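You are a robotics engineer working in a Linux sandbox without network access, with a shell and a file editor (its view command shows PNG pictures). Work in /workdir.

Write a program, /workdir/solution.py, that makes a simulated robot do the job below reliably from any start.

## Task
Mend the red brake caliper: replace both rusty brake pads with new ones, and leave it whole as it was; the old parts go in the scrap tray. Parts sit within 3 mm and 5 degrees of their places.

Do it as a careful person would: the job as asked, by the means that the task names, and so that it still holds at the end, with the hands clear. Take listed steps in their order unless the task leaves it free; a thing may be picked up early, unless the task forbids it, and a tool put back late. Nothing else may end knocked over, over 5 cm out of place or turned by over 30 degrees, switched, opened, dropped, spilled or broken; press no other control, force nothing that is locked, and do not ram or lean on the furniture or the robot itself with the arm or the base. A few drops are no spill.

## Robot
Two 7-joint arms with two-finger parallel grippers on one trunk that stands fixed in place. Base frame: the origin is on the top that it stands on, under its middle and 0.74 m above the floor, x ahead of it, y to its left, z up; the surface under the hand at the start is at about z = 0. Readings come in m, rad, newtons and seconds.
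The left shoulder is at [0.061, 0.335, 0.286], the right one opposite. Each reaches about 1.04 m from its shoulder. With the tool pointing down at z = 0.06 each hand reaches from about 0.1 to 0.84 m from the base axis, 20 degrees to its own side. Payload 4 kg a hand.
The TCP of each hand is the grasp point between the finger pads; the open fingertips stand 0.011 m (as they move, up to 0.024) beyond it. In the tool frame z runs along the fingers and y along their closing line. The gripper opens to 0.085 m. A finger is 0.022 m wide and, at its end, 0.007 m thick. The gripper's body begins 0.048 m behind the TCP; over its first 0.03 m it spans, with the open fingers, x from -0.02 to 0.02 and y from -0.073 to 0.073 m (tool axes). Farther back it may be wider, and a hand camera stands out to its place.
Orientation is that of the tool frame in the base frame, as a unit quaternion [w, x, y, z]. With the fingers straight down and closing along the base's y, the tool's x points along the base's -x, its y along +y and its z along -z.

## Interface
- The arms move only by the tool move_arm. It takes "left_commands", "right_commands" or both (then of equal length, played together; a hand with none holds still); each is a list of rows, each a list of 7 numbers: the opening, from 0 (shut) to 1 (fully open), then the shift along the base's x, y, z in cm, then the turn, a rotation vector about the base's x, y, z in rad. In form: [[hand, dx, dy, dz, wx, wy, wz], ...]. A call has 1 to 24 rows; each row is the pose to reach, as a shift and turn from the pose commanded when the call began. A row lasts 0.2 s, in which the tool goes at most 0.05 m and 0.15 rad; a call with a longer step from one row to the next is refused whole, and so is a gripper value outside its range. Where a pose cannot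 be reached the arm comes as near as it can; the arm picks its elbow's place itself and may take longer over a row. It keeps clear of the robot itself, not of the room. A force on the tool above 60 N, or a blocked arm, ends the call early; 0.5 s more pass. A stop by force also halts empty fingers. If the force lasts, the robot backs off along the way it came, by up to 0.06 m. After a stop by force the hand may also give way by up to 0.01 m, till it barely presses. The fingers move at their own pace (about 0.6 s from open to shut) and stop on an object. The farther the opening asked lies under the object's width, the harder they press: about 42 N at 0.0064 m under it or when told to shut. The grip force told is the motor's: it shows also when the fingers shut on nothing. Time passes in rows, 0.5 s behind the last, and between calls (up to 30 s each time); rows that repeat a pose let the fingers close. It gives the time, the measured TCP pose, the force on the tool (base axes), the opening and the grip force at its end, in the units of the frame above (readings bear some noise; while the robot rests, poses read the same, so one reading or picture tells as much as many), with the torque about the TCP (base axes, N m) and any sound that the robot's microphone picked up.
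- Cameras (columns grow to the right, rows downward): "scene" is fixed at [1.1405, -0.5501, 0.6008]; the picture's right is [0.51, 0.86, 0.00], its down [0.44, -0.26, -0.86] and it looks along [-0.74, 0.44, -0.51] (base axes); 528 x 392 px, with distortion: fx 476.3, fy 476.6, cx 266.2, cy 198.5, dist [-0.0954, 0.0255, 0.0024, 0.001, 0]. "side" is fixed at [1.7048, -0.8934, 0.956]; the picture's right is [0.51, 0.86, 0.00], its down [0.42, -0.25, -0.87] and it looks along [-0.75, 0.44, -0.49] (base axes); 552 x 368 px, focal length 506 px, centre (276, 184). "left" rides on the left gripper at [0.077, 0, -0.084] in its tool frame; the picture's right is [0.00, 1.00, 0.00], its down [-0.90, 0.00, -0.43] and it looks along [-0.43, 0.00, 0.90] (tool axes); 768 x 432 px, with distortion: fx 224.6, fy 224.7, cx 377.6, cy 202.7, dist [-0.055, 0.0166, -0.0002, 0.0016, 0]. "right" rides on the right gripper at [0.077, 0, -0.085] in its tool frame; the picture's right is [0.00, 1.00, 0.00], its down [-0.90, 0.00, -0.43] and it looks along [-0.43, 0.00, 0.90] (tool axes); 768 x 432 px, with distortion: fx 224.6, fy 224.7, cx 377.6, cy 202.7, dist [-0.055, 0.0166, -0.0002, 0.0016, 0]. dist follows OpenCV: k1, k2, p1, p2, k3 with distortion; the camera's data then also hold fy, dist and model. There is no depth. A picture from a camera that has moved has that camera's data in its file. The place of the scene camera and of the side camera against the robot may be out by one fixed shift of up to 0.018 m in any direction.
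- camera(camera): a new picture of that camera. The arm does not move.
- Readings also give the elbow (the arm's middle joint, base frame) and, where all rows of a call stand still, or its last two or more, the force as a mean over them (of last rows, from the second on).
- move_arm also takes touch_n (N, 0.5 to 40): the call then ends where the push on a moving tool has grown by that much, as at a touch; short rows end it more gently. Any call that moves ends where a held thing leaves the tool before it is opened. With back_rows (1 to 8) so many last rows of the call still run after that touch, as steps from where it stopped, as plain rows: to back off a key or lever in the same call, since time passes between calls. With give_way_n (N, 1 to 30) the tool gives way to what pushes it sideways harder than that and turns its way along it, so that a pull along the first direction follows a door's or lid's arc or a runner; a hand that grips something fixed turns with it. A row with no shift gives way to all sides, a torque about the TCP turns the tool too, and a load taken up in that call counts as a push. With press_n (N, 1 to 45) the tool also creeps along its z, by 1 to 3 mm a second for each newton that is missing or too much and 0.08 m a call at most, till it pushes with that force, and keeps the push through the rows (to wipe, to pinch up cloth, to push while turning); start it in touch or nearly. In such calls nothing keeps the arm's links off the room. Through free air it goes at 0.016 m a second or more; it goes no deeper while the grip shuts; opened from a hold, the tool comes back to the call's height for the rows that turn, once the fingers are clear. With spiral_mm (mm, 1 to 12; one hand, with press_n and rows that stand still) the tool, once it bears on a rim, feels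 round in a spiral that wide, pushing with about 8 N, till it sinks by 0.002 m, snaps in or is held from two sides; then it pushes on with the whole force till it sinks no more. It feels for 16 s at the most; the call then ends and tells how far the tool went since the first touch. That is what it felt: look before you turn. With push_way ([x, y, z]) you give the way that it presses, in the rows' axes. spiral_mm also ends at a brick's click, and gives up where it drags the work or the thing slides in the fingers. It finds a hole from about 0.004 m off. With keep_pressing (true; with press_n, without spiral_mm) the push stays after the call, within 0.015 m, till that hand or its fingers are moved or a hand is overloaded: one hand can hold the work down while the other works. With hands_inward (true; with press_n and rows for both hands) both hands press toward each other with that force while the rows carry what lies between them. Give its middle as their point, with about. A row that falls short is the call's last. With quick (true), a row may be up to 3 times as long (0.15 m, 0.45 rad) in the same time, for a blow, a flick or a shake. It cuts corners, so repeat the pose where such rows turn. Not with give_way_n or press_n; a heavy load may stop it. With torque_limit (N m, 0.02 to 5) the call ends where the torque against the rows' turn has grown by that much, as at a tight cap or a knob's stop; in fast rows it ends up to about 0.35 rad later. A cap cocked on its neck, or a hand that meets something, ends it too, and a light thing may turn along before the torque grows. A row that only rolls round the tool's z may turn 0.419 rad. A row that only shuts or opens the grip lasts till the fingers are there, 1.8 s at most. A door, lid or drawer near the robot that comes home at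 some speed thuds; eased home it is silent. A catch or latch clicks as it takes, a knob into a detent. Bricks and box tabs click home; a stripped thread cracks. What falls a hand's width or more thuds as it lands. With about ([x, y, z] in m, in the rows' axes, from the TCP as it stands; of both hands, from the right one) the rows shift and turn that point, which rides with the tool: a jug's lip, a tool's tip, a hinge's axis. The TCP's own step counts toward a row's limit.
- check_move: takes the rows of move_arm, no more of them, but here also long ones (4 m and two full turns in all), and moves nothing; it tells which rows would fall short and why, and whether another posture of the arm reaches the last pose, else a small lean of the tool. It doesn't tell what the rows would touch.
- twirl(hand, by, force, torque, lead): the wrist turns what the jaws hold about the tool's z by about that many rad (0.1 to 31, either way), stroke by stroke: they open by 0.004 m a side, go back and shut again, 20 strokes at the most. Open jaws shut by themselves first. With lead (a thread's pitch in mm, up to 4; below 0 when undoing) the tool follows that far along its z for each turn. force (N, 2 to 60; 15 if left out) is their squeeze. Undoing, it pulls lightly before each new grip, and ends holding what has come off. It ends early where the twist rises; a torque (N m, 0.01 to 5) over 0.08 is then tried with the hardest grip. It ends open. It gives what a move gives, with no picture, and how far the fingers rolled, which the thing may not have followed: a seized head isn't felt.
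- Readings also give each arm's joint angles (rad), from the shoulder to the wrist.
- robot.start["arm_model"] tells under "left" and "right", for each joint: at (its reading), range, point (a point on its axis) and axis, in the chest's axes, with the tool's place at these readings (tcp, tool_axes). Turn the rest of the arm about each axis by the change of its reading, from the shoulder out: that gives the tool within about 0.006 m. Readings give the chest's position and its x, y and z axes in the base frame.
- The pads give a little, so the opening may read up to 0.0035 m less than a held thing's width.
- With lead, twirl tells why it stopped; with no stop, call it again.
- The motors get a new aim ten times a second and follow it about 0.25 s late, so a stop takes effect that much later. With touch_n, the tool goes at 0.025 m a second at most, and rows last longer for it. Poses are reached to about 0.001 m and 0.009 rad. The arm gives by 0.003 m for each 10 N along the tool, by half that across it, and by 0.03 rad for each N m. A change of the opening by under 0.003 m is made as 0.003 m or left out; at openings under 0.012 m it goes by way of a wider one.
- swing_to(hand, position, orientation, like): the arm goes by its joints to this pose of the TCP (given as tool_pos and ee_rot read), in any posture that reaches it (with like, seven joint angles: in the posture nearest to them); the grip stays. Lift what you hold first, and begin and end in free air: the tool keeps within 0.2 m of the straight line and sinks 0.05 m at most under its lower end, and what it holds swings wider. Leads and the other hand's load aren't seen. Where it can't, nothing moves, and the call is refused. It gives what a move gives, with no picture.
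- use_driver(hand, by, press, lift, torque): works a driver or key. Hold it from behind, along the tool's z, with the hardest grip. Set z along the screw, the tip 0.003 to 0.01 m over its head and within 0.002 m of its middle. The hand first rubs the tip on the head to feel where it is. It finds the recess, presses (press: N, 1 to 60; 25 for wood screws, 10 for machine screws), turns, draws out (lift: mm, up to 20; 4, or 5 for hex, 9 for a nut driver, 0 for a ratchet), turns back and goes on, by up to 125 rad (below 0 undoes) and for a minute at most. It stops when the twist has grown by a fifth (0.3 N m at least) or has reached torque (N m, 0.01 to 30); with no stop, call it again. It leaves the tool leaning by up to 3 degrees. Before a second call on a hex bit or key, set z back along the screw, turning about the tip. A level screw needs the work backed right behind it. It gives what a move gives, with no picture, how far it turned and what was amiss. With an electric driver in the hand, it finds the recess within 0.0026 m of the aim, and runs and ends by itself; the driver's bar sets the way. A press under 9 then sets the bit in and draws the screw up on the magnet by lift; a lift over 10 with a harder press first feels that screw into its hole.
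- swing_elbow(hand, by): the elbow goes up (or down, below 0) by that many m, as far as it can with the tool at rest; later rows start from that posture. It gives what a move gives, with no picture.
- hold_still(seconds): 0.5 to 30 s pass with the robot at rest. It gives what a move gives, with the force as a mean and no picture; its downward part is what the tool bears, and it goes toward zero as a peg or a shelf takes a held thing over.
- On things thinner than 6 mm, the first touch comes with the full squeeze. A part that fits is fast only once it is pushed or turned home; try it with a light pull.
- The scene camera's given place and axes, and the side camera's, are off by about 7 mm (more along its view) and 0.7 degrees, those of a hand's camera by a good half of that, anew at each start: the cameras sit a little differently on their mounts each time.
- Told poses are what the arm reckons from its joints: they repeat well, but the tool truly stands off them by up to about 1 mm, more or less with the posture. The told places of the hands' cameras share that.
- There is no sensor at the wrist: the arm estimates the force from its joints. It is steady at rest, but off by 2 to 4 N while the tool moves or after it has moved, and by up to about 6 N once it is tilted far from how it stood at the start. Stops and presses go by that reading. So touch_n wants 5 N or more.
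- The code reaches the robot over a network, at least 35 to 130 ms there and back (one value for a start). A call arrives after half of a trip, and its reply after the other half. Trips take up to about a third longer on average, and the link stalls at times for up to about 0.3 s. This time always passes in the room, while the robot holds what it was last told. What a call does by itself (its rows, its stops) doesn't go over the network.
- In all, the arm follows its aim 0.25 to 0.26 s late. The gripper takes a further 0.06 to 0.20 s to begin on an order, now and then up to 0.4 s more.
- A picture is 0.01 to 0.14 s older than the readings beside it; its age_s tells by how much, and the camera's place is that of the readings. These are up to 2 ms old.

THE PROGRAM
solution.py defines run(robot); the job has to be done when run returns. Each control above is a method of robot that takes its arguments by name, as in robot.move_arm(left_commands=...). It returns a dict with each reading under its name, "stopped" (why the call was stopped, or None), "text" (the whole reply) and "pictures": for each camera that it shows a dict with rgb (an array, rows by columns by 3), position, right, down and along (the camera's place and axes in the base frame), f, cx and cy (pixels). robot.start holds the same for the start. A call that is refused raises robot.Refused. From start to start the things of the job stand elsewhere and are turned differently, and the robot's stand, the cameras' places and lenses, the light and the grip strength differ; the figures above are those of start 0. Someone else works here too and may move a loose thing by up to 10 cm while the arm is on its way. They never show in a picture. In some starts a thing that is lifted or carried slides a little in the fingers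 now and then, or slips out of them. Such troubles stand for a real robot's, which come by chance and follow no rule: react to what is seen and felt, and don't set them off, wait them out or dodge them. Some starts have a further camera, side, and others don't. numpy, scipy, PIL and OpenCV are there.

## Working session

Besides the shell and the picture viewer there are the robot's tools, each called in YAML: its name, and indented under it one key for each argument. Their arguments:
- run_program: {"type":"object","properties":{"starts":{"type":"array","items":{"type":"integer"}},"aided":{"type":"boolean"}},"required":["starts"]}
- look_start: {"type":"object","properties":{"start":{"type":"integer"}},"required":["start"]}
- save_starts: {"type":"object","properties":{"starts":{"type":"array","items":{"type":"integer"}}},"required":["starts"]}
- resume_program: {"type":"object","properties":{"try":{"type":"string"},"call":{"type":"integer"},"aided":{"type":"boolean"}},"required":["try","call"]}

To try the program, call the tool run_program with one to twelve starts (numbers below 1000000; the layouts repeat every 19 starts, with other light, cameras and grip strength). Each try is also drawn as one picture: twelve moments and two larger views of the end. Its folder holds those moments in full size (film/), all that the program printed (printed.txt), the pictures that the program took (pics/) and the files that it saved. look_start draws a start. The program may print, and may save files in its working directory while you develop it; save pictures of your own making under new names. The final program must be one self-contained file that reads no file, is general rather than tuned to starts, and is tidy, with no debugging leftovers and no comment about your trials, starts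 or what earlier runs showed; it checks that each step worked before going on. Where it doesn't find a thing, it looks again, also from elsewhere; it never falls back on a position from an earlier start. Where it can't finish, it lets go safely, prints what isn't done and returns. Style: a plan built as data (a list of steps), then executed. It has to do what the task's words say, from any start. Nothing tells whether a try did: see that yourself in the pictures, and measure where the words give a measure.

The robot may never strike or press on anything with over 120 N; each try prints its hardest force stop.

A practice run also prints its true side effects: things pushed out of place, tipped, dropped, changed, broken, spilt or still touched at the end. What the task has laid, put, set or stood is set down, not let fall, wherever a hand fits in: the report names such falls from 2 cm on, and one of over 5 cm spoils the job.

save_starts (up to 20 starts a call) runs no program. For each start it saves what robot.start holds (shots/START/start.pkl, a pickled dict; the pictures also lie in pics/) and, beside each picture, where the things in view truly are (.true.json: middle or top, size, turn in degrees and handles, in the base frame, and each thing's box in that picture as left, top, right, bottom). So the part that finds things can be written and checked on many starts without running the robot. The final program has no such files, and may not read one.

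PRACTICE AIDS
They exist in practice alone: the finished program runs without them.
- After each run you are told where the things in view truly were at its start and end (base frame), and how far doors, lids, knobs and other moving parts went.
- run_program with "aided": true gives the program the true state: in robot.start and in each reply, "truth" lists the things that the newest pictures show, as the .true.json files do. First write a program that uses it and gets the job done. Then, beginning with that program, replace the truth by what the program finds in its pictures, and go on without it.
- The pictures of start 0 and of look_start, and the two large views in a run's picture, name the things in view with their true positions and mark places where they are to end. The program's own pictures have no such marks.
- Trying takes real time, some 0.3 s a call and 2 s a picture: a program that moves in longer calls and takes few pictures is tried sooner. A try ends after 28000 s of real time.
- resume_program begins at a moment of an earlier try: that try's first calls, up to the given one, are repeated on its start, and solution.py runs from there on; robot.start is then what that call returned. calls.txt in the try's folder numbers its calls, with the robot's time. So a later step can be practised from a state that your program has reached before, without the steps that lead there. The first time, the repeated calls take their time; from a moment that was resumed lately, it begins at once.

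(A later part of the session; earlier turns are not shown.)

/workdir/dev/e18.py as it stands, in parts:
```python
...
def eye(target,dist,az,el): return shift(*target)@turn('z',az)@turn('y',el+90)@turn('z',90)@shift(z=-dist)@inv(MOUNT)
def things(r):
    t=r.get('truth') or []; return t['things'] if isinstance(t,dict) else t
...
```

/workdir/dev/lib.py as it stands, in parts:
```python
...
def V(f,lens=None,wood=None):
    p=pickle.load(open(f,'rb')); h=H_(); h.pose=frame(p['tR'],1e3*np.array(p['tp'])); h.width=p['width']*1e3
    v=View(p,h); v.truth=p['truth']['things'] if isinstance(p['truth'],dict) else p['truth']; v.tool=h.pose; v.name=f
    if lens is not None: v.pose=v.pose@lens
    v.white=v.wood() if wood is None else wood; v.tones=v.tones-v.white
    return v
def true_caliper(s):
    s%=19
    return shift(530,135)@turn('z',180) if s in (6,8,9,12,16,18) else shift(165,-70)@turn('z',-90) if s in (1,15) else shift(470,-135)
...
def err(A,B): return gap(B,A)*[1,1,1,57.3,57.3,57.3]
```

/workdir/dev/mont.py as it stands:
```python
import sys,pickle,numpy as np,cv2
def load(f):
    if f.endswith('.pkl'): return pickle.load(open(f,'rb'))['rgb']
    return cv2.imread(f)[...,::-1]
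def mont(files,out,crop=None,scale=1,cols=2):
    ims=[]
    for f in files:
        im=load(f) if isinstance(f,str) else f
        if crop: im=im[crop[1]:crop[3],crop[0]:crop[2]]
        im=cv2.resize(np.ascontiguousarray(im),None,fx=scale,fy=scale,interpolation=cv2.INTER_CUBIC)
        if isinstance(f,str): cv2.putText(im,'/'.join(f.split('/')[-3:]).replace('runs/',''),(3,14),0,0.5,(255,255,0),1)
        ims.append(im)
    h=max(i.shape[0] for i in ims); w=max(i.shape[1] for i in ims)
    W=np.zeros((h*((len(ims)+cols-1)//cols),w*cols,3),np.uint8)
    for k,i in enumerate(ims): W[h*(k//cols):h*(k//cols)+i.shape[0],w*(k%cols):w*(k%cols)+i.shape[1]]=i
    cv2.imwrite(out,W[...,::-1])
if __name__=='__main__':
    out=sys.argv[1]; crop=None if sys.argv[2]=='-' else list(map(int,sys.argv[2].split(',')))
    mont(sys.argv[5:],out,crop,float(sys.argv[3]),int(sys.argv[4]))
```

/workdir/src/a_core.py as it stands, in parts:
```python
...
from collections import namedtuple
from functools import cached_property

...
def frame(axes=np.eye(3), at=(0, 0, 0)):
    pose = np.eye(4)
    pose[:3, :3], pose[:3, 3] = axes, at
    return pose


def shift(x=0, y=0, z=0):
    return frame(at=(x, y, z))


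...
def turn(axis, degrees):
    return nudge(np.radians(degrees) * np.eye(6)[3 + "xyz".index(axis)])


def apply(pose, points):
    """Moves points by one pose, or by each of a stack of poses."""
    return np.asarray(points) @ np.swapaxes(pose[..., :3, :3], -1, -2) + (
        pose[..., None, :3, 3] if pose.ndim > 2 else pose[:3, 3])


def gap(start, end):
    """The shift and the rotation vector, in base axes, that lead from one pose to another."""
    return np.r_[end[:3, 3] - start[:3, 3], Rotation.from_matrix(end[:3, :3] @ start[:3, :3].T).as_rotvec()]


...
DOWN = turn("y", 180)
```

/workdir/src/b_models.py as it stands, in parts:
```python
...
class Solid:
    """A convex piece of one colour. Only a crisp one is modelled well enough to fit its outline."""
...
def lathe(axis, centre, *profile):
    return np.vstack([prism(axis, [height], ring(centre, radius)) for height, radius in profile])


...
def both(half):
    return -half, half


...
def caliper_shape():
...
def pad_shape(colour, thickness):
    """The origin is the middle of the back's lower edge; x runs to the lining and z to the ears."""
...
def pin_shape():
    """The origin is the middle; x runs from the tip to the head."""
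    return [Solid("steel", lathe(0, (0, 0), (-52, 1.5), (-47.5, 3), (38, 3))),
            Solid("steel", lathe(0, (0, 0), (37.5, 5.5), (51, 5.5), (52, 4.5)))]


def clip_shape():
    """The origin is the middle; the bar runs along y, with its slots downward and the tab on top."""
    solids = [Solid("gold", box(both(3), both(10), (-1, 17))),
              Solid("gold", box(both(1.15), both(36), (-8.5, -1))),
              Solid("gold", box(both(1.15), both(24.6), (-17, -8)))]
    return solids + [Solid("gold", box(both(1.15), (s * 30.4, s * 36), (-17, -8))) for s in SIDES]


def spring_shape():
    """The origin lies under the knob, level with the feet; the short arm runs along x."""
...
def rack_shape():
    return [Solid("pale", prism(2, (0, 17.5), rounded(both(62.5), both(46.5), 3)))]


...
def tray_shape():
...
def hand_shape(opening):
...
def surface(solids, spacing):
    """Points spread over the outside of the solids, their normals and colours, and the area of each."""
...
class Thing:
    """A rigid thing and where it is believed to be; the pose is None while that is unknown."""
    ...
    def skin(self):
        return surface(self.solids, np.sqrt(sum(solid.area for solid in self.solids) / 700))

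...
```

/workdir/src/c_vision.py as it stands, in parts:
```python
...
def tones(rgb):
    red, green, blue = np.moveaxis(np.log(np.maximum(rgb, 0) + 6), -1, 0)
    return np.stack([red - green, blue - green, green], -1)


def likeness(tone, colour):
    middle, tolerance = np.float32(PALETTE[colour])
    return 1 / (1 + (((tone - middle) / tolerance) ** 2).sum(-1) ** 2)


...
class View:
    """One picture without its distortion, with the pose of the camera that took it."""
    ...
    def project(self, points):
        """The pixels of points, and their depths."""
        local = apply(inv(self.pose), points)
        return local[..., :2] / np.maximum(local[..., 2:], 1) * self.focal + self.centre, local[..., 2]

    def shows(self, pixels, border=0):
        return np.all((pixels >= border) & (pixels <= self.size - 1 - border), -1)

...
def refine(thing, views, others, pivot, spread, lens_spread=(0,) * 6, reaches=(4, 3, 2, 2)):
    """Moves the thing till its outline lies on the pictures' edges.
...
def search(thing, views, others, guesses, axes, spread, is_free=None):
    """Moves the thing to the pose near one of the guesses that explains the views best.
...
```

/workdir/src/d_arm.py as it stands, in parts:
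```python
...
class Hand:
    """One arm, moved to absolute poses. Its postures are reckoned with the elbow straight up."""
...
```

View /tmp/a.png

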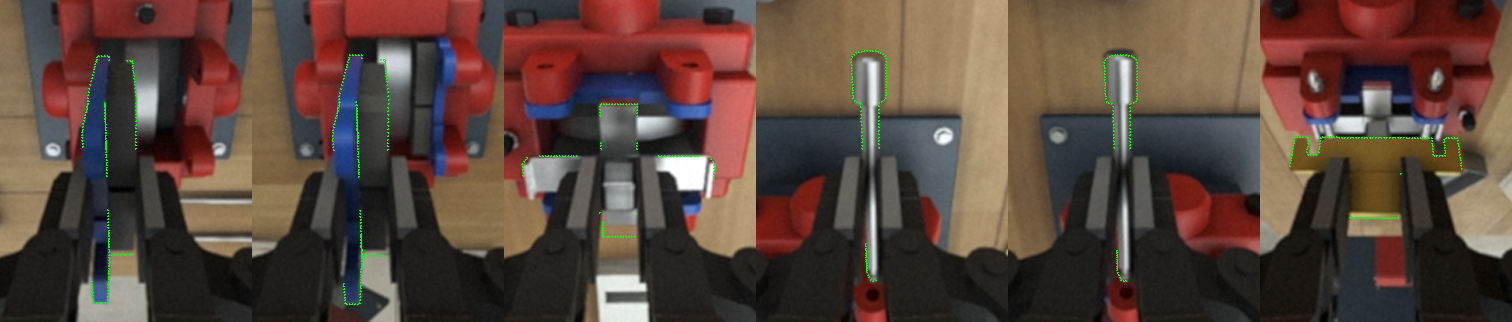

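```bash
cd /workdir; cat > src/e_bench.py <<'E'


# ---------------------------------------------------------------------------------------- bench

class Bench:
    """What stands where. Whatever is neither bare wood nor a known thing counts as a steep hill."""

    CELL, HALF, HILL = 5, 1100, 300

    def __init__(self):
        line = np.arange(-self.HALF, self.HALF, self.CELL, float)
        self.grid = np.stack(np.meshgrid(line, line, [0], indexing="ij"), -1)[:, :, 0]
        self.wood = self.free = np.zeros(self.grid.shape[:2], bool)
        self.hills = np.full(self.free.shape, self.HILL)
        self.level, self.things = 0, []

    def cells(self, points):
        cells = np.clip(np.rint((points[..., :2] + self.HALF) / self.CELL), 0, len(self.grid) - 1).astype(int)
        return cells[..., 0], cells[..., 1]

    def others(self, *things):
        return [thing for thing in self.things if thing.pose is not None and thing not in things]

    def is_free(self, points):
        return self.free[self.cells(points)]

    def distance(self, mask):
        """For each cell of the mask, how far it is to the nearest cell outside it."""
        return cv2.distanceTransform(mask.astype(np.uint8), cv2.DIST_L2, 5) * self.CELL

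    def footprints(self, things):
        mask = np.zeros(self.free.shape, np.uint8)
        for thing in things:
            cells = np.int32(self.cells(apply(thing.pose, thing.corners))[::-1]).T
            cv2.fillConvexPoly(mask, cv2.convexHull(np.ascontiguousarray(cells)), 1)
        return mask > 0

    def learn(self, views):
        """Marks as free the bench that the views show, and the bench under the known things."""
        for view in views:
            pixels, depth = view.project(self.grid)
            near = view.shows(pixels) & (depth > 0) & (norm(self.grid - view.pose[:3, 3], axis=-1) < 2.5 * view.pose[2, 3])
            column, row = np.rint(pixels[near]).astype(int).T
            wood = np.zeros(self.free.shape, np.uint8)
            wood[near] = likeness(view.tones[row, column], "wood") > 0.5
            self.wood = self.wood | (cv2.morphologyEx(wood, cv2.MORPH_OPEN, np.ones((3, 3))) > 0)
        known = self.distance(~self.footprints(self.others())) < 15
        self.free = cv2.morphologyEx((self.free | self.wood | known).astype(np.uint8), cv2.MORPH_CLOSE, np.ones((5, 5))) > 0
        self.hills = np.minimum(4 * self.distance(~self.free), self.HILL)

    def gaps(self, thing, count=40):
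        """Poses at which the thing's footprint would fill a gap in the wood."""
        covered, found = np.float32(~(self.wood | self.footprints(self.others()))), []
        half, near = thing.corners[:, :2].max(0), self.grid[len(self.grid) // 2 - 30:][:61, len(self.grid) // 2 - 30:][:, :61]
        for yaw in range(0, 180, 10):
            beyond = (np.abs(apply(turn("z", -yaw), near)[..., :2]) - half).max(-1)
            inside, around = beyond < -5, (beyond > 10) & (beyond < 30)
            merit = cv2.filter2D(covered, -1, inside / inside.sum() - around / around.sum())
            found += [(merit.flat[k], shift(*self.grid.reshape(-1, 3)[k]) @ turn("z", yaw))
                      for k in np.argsort(-merit, None)[:count]]
        return [pose for _, pose in sorted(found, key=lambda entry: -entry[0])[:count]]

    def clearance(self, points, things, far=30):
        """How far each point is from the bench and the things, up to far; negative inside them."""
        flat = points.reshape(-1, 3)
        room = np.minimum(flat[:, 2] - self.level - self.hills[self.cells(flat)], far)
        for thing in things:
            local = apply(inv(thing.pose), flat)
            near = np.flatnonzero(np.all((local > thing.corners.min(0) - far) & (local < thing.corners.max(0) + far), 1))
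            for solid in thing.solids if len(near) else ():
                room[near] = np.minimum(room[near], (local[near] @ solid.planes[:, :3].T + solid.planes[:, 3]).max(1))
        return room.reshape(points.shape[:-1])

    def spots(self, part, rest, near):
        """Poses in which the part would rest well clear of everything, and a cost for each."""
        room = np.minimum(self.distance(self.free) - 25, self.distance(~self.footprints(self.others(part))))
        places = self.grid[::4, ::4][room[::4, ::4] > 30] + [0, 0, self.level]
        places = places[np.argsort(norm(places - near, axis=1))[:300]]
        turns = np.array([turn("z", yaw) @ rest for yaw in range(0, 360, 30)])
        poses = (np.array([shift(*place) for place in places]).reshape(-1, 1, 4, 4) @ turns).reshape(-1, 4, 4)
        least = room[self.cells(apply(poses, part.hull))].min(1)
        costs = norm(poses[:, :2, 3] - near[:2], axis=1) / 150 + np.clip(50 - least, 0, None) / 20
        return poses[least > 18], costs[least > 18]


# ---------------------------------------------------------------------------------------- parts

# The tool's pose in the part's frame, the part's width there, the opening to come with, how far the
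# hand may stay above that pose, a cost, and whether the part can be put into the caliper like that.
Grip = namedtuple("Grip", "pose width opening rise cost exact")


class Part(Thing):
    """A loose thing with its ways to be held and to lie, the handiest one first."""

    def __init__(self, name, solids, grips, lies, twins=(np.eye(4),)):
        super().__init__(name, solids)
        self.twins, self.seat = twins, None
        self.grips = [grip._replace(pose=twin @ grip.pose) for grip in grips for twin in twins]
        self.rests = [shift(*-apply(lie, self.middle)[:2], -apply(lie, self.corners)[:, 2].min()) @ lie for lie in lies]
        self.hull = np.vstack([self.skin[0][::12], self.corners[ConvexHull(self.corners).vertices]])

    def off(self, pose):
        """How far the part is from a pose, in millimetres and degrees."""
        misses = [(norm(apply(pose @ twin, self.middle) - self.centre), np.degrees(norm(gap(pose @ twin, self.pose)[3:])))
                  for twin in self.twins]
        return min(misses, key=sum)

    def is_at(self, pose, millimetres=3, degrees=5):
        return pose is not None and self.pose is not None and all(np.less(self.off(pose), (millimetres, degrees)))


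def reach_for(point, lean, yaw, depth):
    """A tool pose that comes down on the point, which ends up depth beyond its centre point."""
    return shift(*point) @ lean @ turn("z", yaw) @ DOWN @ shift(z=-depth)


def make_pad(name, colour, thickness):
    grips = [Grip(reach_for((thickness / 2, 0, 40), turn("x", lean), yaw, 17), thickness, thickness + 11, 3, abs(lean) / 20, True)
             for lean in (0, -10, 10, -20, 20) for yaw in (90, -90)]
    grips += [Grip(reach_for((thickness / 2, side * 22, 28), turn("x", -side * lean), yaw, 12), thickness, thickness + 11, 3, 2, False)
              for side in SIDES for lean in (45, 90, 135) for yaw in (90, -90)]
    grips += [Grip(reach_for((4, 0, 34), turn("y", lean), yaw, 7), 76, Hand.WIDE, 13, 1.5, False)
              for lean in (0, -20, 20, -45, 45, -65, 65, -90, 90, -115, 115, -135, 135) for yaw in (0, 180)]
    return Part(name, pad_shape(colour, thickness), grips, [np.eye(4), turn("y", 90), turn("y", -90)])


def pin_grips(station, width, opening, cost=0, pitches=(0, -15, 15)):
    return [Grip(reach_for((station, 0, 0), turn("y", pitch), yaw, 17), width, opening, 5, cost + abs(pitch) / 15 + (yaw == 0) / 4, True)
            for pitch in pitches for yaw in (180, 0)]


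def make_pin(name):
    grips = pin_grips(3, 6, 21) + pin_grips(45, 11, 26, 1.5) + pin_grips(-20, 6, 21, 3) + pin_grips(20, 6, 21, 3)
    grips += [grip._replace(pose=turn("x", roll) @ grip.pose, cost=grip.cost + 2) for grip in grips for roll in (-25, 25)]
    return Part(name, pin_shape(), grips, [turn("y", -PIN_SLOPE)])


def make_clip(name):
    grips = [Grip(reach_for((0, 0, 8), turn("y", -lean), yaw, 19), 20, 34, 8, cost + (yaw != 0), lean < 50)
             for lean, cost in ((30, 0), (20, 0.6), (45, 0.6), (0, 1), (65, 2), (90, 2), (120, 2)) for yaw in (0, 180)]
    return Part(name, clip_shape(), grips, [turn("y", 90)], (np.eye(4), turn("z", 180)))


def make_spring(name):
    grips = [Grip(reach_for((0, 0, 16), turn("z", yaw) @ turn("y", lean), 0, 18), 14, 26, 3, abs(lean) / 20 + yaw / 180, abs(lean) < 30)
             for yaw in (0, 90) for lean in (0, -20, 20, -45, 45)]
    return Part(name, spring_shape(), grips, [np.eye(4)], (np.eye(4), turn("z", 180)))


@cache
def hand_points(opening):
    """Points on the fingers, the camera and the wrist, in the tool's frame."""
    solids = hand_shape(opening)
    wrist = [Solid("hand", box((35, 100), both(25), (-112, -68))), Solid("hand", lathe(2, (0, 0), (-80, 42), (-140, 50), (-330, 50))),
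             Solid("hand", lathe(2, (0, 0), (-135, 70), (-185, 70)))]
    return np.vstack([*(solid.points for solid in solids + wrist), surface(solids[1::2], 5)[0],
                      surface(solids[::2], 12)[0], surface(wrist, 28)[0]])
E
sed -i 's/from functools import cached_property/from functools import cache, cached_property/' src/a_core.py
cat > /tmp/t.py <<'E'
exec(open('/workdir/dev/lib.py').read())
print(hand_points(20).shape)
L=pickle.load(open('dev/lenses.pkl','rb')); ims=[]
def joined(name,*things): return Thing(name,[Solid(s.colour,apply(t.pose,s.points),crisp=s.crisp) for t in things for s in t.solids])
def upright(views,thing,colour,height,pitch=12,step=15):
    line=np.arange(-1000,1000,pitch); P=np.stack(np.meshgrid(line,line,[height]),-1).reshape(-1,3).astype(float); P=P[(norm(P,axis=1)<1000)&(P[:,0]>-200)]
    votes=np.zeros(len(P))
    for v in views:
        px,d=v.project(P); ok=v.shows(px)&(d>0); c,r=np.rint(px[ok]).astype(int).T
        votes[ok]+=cv2.blur(likeness(v.tones,colour),(9,9))[r,c]
    P=P[np.argsort(-votes)[:200]]
    return [shift(*p[:2])@turn('z',y) for p in P for y in range(0,360,step)]
for s in range(19):
    st=pickle.load(open(f'shots/{s}/start.pkl','rb')); t0=time.time(); o=[]
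    class R: start=st
    for keys in (('scene','left','right'),):
        vs=[View(st['pictures'][k],Hand(R,k) if k in('left','right') else None) for k in keys]
        for v in vs: v.tones-=v.wood()
        cal=Thing('c',caliper_shape()); r=search(cal,vs,[],upright(vs,cal,'red',60,step=45),np.eye(3),(12,12,0,0,0,.3)); o+=[np.array(r),err(cal.pose,true_caliper(s))[[0,1,5]].round()]
    if s in L and s:
        vs=[V(f,L[s]) for f in sorted(glob.glob(f'runs/019_start{s}/o?.pkl'))]; B=Bench(); cal.pose=true_caliper(s); B.things=[cal]
        rack=joined('rack',Thing('r',rack_shape(),np.eye(4)),*[Thing('p',pad_shape('blue',15),shift(x-7.5,0,4)) for x in (-32,32)])
        r=search(rack,vs,[cal],upright(vs,rack,'blue',55,8,30),np.eye(3),(10,10,0,0,0,.2)); f=refine(rack,vs,[cal],rack.pose,(5,5,0,0,0,.1))[0]; o+=[np.r_[r,f],err(rack.pose,cal.pose@shift(-240,-20))[[0,1,5]].round()]
        B.things.append(rack); B.learn(vs); tray=Thing('t',tray_shape()); r=search(tray,vs,B.things,B.gaps(tray),np.eye(3),(4,4,0,0,0,.06)); f=refine(tray,vs,B.things,tray.pose,(5,5,0,0,0,.1),reaches=(6,4,3,2))[0]
        tt=[t for v in vs for t in v.truth if t['name']=='scrap tray'][0]; o+=[np.r_[r,f],err(tray.pose,shift(*1e3*np.array(tt['centre'][:2]))@turn('z',tt['yaw']))[[0,1,5]].round()]
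        B.things.append(tray); B.learn(vs)
        if s in (1,15,5,9): ims.append(np.dstack([B.hills*0.8,B.footprints(B.things)*200,B.wood*200]).astype(np.uint8)[440:120:-1,370:70:-1])
    print(s,*o,round(time.time()-t0,1))
mont(ims,'/tmp/a.png',None,1.2,4)
E
python3 /tmp/t.py
```

```text
(813, 3)
0 [0.09 0.49] [ -1.   2. 180.] 1.1
1 [0.16 0.56] [-7. -8. 89.] [0.25 0.65 0.11] [ 521. -180. -168.] [0.49 0.89 0.45] [   3.   -7. -179.] 3.5
2 [0.08 0.48] [ -1.  -4. 178.] [0.26 0.66 0.78] [-0. -0. -0.] [0.5 0.9 0.7] [ 2.  3. -0.] 3.4
3 [0.11 0.51] [  3.  -4. 180.] [0.26 0.66 0.16] [250. 477. -13.] [0.5  0.9  0.63] [   1.   -0. -180.] 3.5
4 [0.09 0.49] [  -2.    4. -179.] [0.28 0.67 0.72] [ 0. -0.  0.] [0.51 0.9  0.55] [ 6. -3.  0.] 3.2
5 [0.08 0.48] [  5.  -1. 179.] [0.27 0.66 0.23] [296. 533. -15.] [0.48 0.88 0.63] [2. 2. 2.] 3.1
6 [0.1  0.49] [ 4.  5. -1.] [0.28 0.68 0.21] [-219. -558.  170.] [0.45 0.85 0.43] [-11.   7. 174.] 3.3
7 [0.08 0.48] [ -1.   3. -89.] [0.26 0.66 0.79] [-0. -0.  0.] [0.5  0.9  0.51] [ 9.  2. -1.] 3.2
8 [0.14 0.54] [-0.  2.  0.] [0.28 0.68 0.2 ] [-139. -597.  -16.] [0.47 0.87 0.64] [  -2.   -1. -180.] 3.2
9 [0.12 0.52] [ 6. -2. -2.] [0.24 0.64 0.19] [-146. -474. -154.] [0.48 0.88 0.4 ] [ -9.   4. 179.] 3.4
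10 [0.1 0.5] [   1.    3. -179.] [0.25 0.65 0.18] [ 263.  508. -160.] [0.5  0.9  0.55] [2. 0. 1.] 3.2
11 [0.1 0.5] [  2.  -7. 180.] 0.9
12 [0.09 0.49] [0. 3. 5.] [0.27 0.67 0.13] [-517.   76. -172.] [0.08 0.48 0.24] [540. -91. 165.] 3.3
13 [0.09 0.49] [   1.    1. -179.] 0.9
14 [0.06 0.46] [  -2.    0. -178.] 0.9
15 [0.12 0.52] [ -44. -917.   -6.] [0.28 0.68 0.84] [-0.  1. -0.] [0.52 0.92 0.71] [  -1.   -4. -180.] 3.3
16 [0.1 0.5] [ 0. -2. 87.] 0.9
17 [0.09 0.49] [ -2.  -5. 179.] 0.9
18 [0.09 0.49] [ 2. -1. -1.] 0.9
```

View /tmp/a.png

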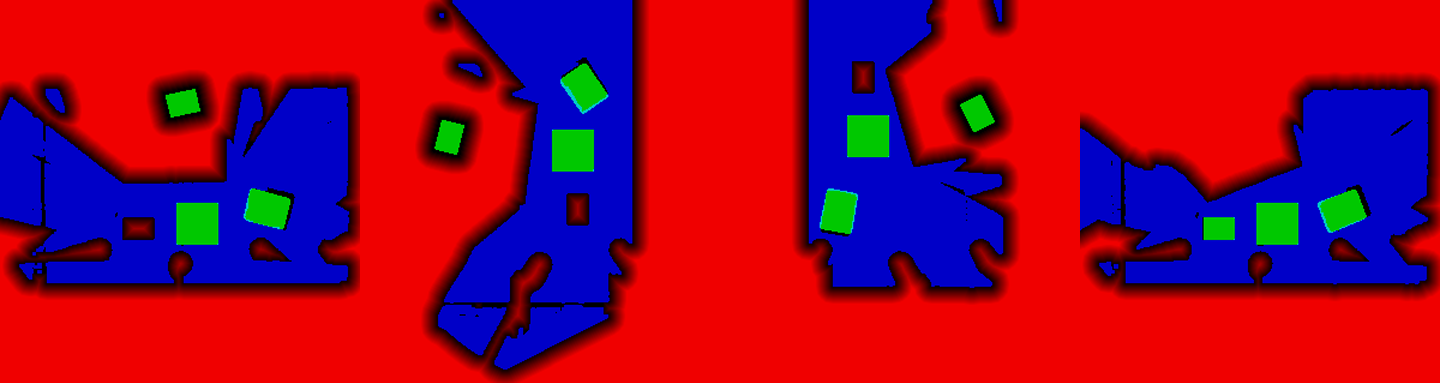

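```bash
cd /workdir; wc -l src/*.py dev/*.py; cat src/a_core.py src/b_models.py
```

```text
    62 src/a_core.py
   166 src/b_models.py
   228 src/c_vision.py
   112 src/d_arm.py
   158 src/e_bench.py
    66 dev/base.py
    17 dev/e1.py
    85 dev/e10.py
    69 dev/e11.py
   103 dev/e12.py
    26 dev/e13.py
   111 dev/e14.py
    73 dev/e15.py
    47 dev/e16.py
    85 dev/e17.py
    29 dev/e18.py
    21 dev/e2.py
    28 dev/e3.py
    27 dev/e4.py
    60 dev/e5.py
    83 dev/e6.py
    94 dev/e7.py
    63 dev/e8.py
    46 dev/e9.py
   123 dev/geo.py
    45 dev/hand0.py
    25 dev/kin.py
    27 dev/lib.py
    36 dev/m1.py
    14 dev/m2.py
    36 dev/m3.py
    19 dev/mont.py
    16 dev/rect.py
  2200 total
"""Replaces both pads of a brake caliper with one arm and its hand camera.

Lengths are millimetres and poses are 4 x 4 matrices in the robot's base frame. The caliper's own
frame stands on the bench under its middle, with x from the clip toward the heads of the pins.
"""
import itertools
from collections import namedtuple
from functools import cache, cached_property

import cv2
import numpy as np
from numpy.linalg import inv, norm
from scipy.spatial import ConvexHull
from scipy.spatial.transform import Rotation


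class GiveUp(Exception):
    """The job cannot be carried on."""


# ---------------------------------------------------------------------------------------- poses

def frame(axes=np.eye(3), at=(0, 0, 0)):
    pose = np.eye(4)
    pose[:3, :3], pose[:3, 3] = axes, at
    return pose


def shift(x=0, y=0, z=0):
    return frame(at=(x, y, z))


def nudge(step):
    """The pose of a shift (three numbers) and a rotation vector (three more)."""
    return frame(cv2.Rodrigues(np.array(step[3:], float))[0], step[:3])


def turn(axis, degrees):
    return nudge(np.radians(degrees) * np.eye(6)[3 + "xyz".index(axis)])


def apply(pose, points):
    """Moves points by one pose, or by each of a stack of poses."""
    return np.asarray(points) @ np.swapaxes(pose[..., :3, :3], -1, -2) + (
        pose[..., None, :3, 3] if pose.ndim > 2 else pose[:3, 3])


def gap(start, end):
    """The shift and the rotation vector, in base axes, that lead from one pose to another."""
    return np.r_[end[:3, 3] - start[:3, 3], Rotation.from_matrix(end[:3, :3] @ start[:3, :3].T).as_rotvec()]


def blend(start, end, share):
    step = gap(start, end) * share
    return frame(nudge(step)[:3, :3] @ start[:3, :3], start[:3, 3] + step[:3])


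def wrap(angle):
    return (angle + np.pi) % (2 * np.pi) - np.pi


DOWN = turn("y", 180)


# --------------------------------------------------------------------------------------- shapes

class Solid:
    """A convex piece of one colour. Only a crisp one is modelled well enough to fit its outline."""

    def __init__(self, colour, *points, crisp=True):
        hull = ConvexHull(np.vstack(points))
        self.colour, self.crisp, self.area = colour, crisp, hull.area
        self.points = hull.points[hull.vertices]
        self.planes = np.unique(hull.equations.round(4), axis=0)
        self.facets, self.normals = hull.points[hull.simplices], hull.equations[:, :3]


def box(x, y, z):
    return np.array(list(itertools.product(x, y, z)), float)


def prism(axis, ends, outline):
    return np.vstack([np.insert(np.array(outline, float), axis, end, 1) for end in ends])


def ring(centre, radius, count=16):
    angles = np.arange(count) * 2 * np.pi / count
    return np.c_[np.cos(angles), np.sin(angles)] * radius + centre


def lathe(axis, centre, *profile):
    return np.vstack([prism(axis, [height], ring(centre, radius)) for height, radius in profile])


def rounded(first, second, radius):
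    """The outline of a rectangle with round corners."""
    inner = [(min(side) + radius, max(side) - radius) for side in (first, second)]
    return np.vstack([ring(corner, radius) for corner in itertools.product(*inner)])


def both(half):
    return -half, half


SIDES = (-1, 1)
PIN_Y, PIN_Z = 27.5, 96
PIN_SLOPE = 1.73


def caliper_shape():
    arc = np.linspace(0.25, np.pi - 0.25, 16)
    flank = [(s * y, z) for s in SIDES for y, z in ((59, 69.6), (63.5, 64), (63.5, 41), (59, 34.6))]
    solids = [Solid("slate", box(both(85.9), both(85.9), (0, 6))),
              Solid("dark", box(both(26), both(45), (6, 40)), crisp=False),
              Solid("steel", prism(0, both(10), np.c_[82 * np.cos(arc), 82 * np.sin(arc) - 13]), crisp=False),
              Solid("dark", lathe(2, (0, 49), (78, 5), (97, 4)), crisp=False)]
    for s in SIDES:
        solids += [Solid("red", prism(0, both(26.3), rounded((s * 38.9, s * 62.7), (45, 78.2), 1.5))),
                   Solid("red", prism(0, (s * 26.7, s * 46.3), flank)),
                   Solid("red", lathe(0, (0, 50.6), (s * 40, 19.4), (s * 58.6, 19.4), (s * 61.6, 16.4)))]
        for t in SIDES:
            solids += [Solid("red", prism(0, (s * 26.4, s * 38.9), [*ring((t * PIN_Y, PIN_Z), 8.2), (t * 16, 69), (t * 38, 69)])),
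                       Solid("steel", lathe(2, (s * 73, t * 73), (6, 6), (10, 4)), crisp=False),
                       Solid("dark", lathe(0, (t * 49, 55), (s * 44, 6), (s * 51, 6)), crisp=False)]
    return solids


def pad_shape(colour, thickness):
    """The origin is the middle of the back's lower edge; x runs to the lining and z to the ears."""
    solids = [Solid(colour, prism(0, (0, 5), rounded(both(38), (0, 48), 3))),
              Solid("dark", box((5, thickness), both(35.5), (1, 43)))]
    for s in SIDES:
        solids += [Solid(colour, box((0, 5), (s * 8.2, s * 35.5), (45, 51))),
                   Solid(colour, prism(0, (0, 5), rounded((s * 19, s * 35.5), (45, 65), 3)))]
    return solids


def pin_shape():
    """The origin is the middle; x runs from the tip to the head."""
    return [Solid("steel", lathe(0, (0, 0), (-52, 1.5), (-47.5, 3), (38, 3))),
            Solid("steel", lathe(0, (0, 0), (37.5, 5.5), (51, 5.5), (52, 4.5)))]


def clip_shape():
    """The origin is the middle; the bar runs along y, with its slots downward and the tab on top."""
    solids = [Solid("gold", box(both(3), both(10), (-1, 17))),
              Solid("gold", box(both(1.15), both(36), (-8.5, -1))),
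              Solid("gold", box(both(1.15), both(24.6), (-17, -8)))]
    return solids + [Solid("gold", box(both(1.15), (s * 30.4, s * 36), (-17, -8))) for s in SIDES]


def spring_shape():
    """The origin lies under the knob, level with the feet; the short arm runs along x."""
    solids = [Solid("steel", box(both(28.5), both(7), (4.5, 6.5))),
              Solid("steel", box(both(8), both(34), (6.5, 8.5))),
              Solid("steel", box(both(7), both(7), (6, 22.5)))]
    for s in SIDES:
        solids += [Solid("steel", box(both(8), (s * 33.5, s * 35.5), (7, 14))),
                   Solid("steel", box(both(8), (s * 33.5, s * 35.5), (0, 7)), crisp=False)]
    return solids


def rack_shape():
    return [Solid("pale", prism(2, (0, 17.5), rounded(both(62.5), both(46.5), 3)))]


def mast_shape():
    return [Solid("slate", lathe(2, (0, 0), (0, 55), (110, 55)), crisp=False),
            Solid("slate", lathe(2, (0, 0), (100, 25)), lathe(2, (-100, 0), (800, 25)), crisp=False)]


def tray_shape():
    outer, solids = rounded(both(85), both(65), 12), []
    for axis, half in enumerate((85, 65)):
        for s in SIDES:
            wall = outer[s * outer[:, axis] > half - 4]
            solids.append(Solid("steel", prism(2, (0, 30), wall)))
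    return solids + [Solid("steel", prism(2, (0, 4), outer))]


def fingertip(opening):
    """How far the fingertips stand beyond the tool's centre point."""
    return np.interp(opening, [20, 40, 60, 71, 85], [24.3, 22.6, 19.3, 16.5, 11])


def hand_shape(opening):
    tip, solids = fingertip(opening), [Solid("hand", box(both(38), both(40), (-80, -55)), crisp=False)]
    for s in SIDES:
        y = s * opening / 2
        solids += [Solid("hand", box(both(11), (y, y + s * 7), (tip - 38, tip)), crisp=False),
                   Solid("hand", box(both(12), (y + s * 5, y + s * 12), [tip - 8]),
                         box(both(20), (y + s * 2, y + s * 32), [tip - 40]),
                         box(both(20), (s * 10, s * 73), (-60, -48)), crisp=False)]
    return solids


def surface(solids, spacing):
    """Points spread over the outside of the solids, their normals and colours, and the area of each."""
    random, points, normals, colours = np.random.default_rng(0), [], [], []
    for solid in solids:
        a, b, c = np.moveaxis(solid.facets, 1, 0)
        areas = np.cumsum(norm(np.cross(b - a, c - a), axis=1) / 2)
        facet = np.searchsorted(areas, np.arange(spacing ** 2 / 2, areas[-1], spacing ** 2))
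        spots = np.einsum("ij,ijk->ik", random.dirichlet([1, 1, 1], len(facet)), solid.facets[facet])
        above = spots + 0.3 * solid.normals[facet]
        bare = np.all([(above @ other.planes[:, :3].T + other.planes[:, 3]).max(1) > 0 for other in solids], 0)
        points.append(spots[bare])
        normals.append(solid.normals[facet][bare])
        colours += [solid.colour] * bare.sum()
    return np.float32(np.vstack(points)), np.float32(np.vstack(normals)), np.array(colours), spacing ** 2


class Thing:
    """A rigid thing and where it is believed to be; the pose is None while that is unknown."""

    def __init__(self, name, solids, pose=None):
        self.name, self.solids, self.pose = name, solids, pose
        self.corners = np.vstack([solid.points for solid in solids])
        self.middle = (self.corners.min(0) + self.corners.max(0)) / 2
        self.radius = norm(self.corners - self.middle, axis=1).max()

    @cached_property
    def skin(self):
        return surface(self.solids, np.sqrt(sum(solid.area for solid in self.solids) / 700))

    @property
    def centre(self):
        return apply(self.pose, self.middle)
```

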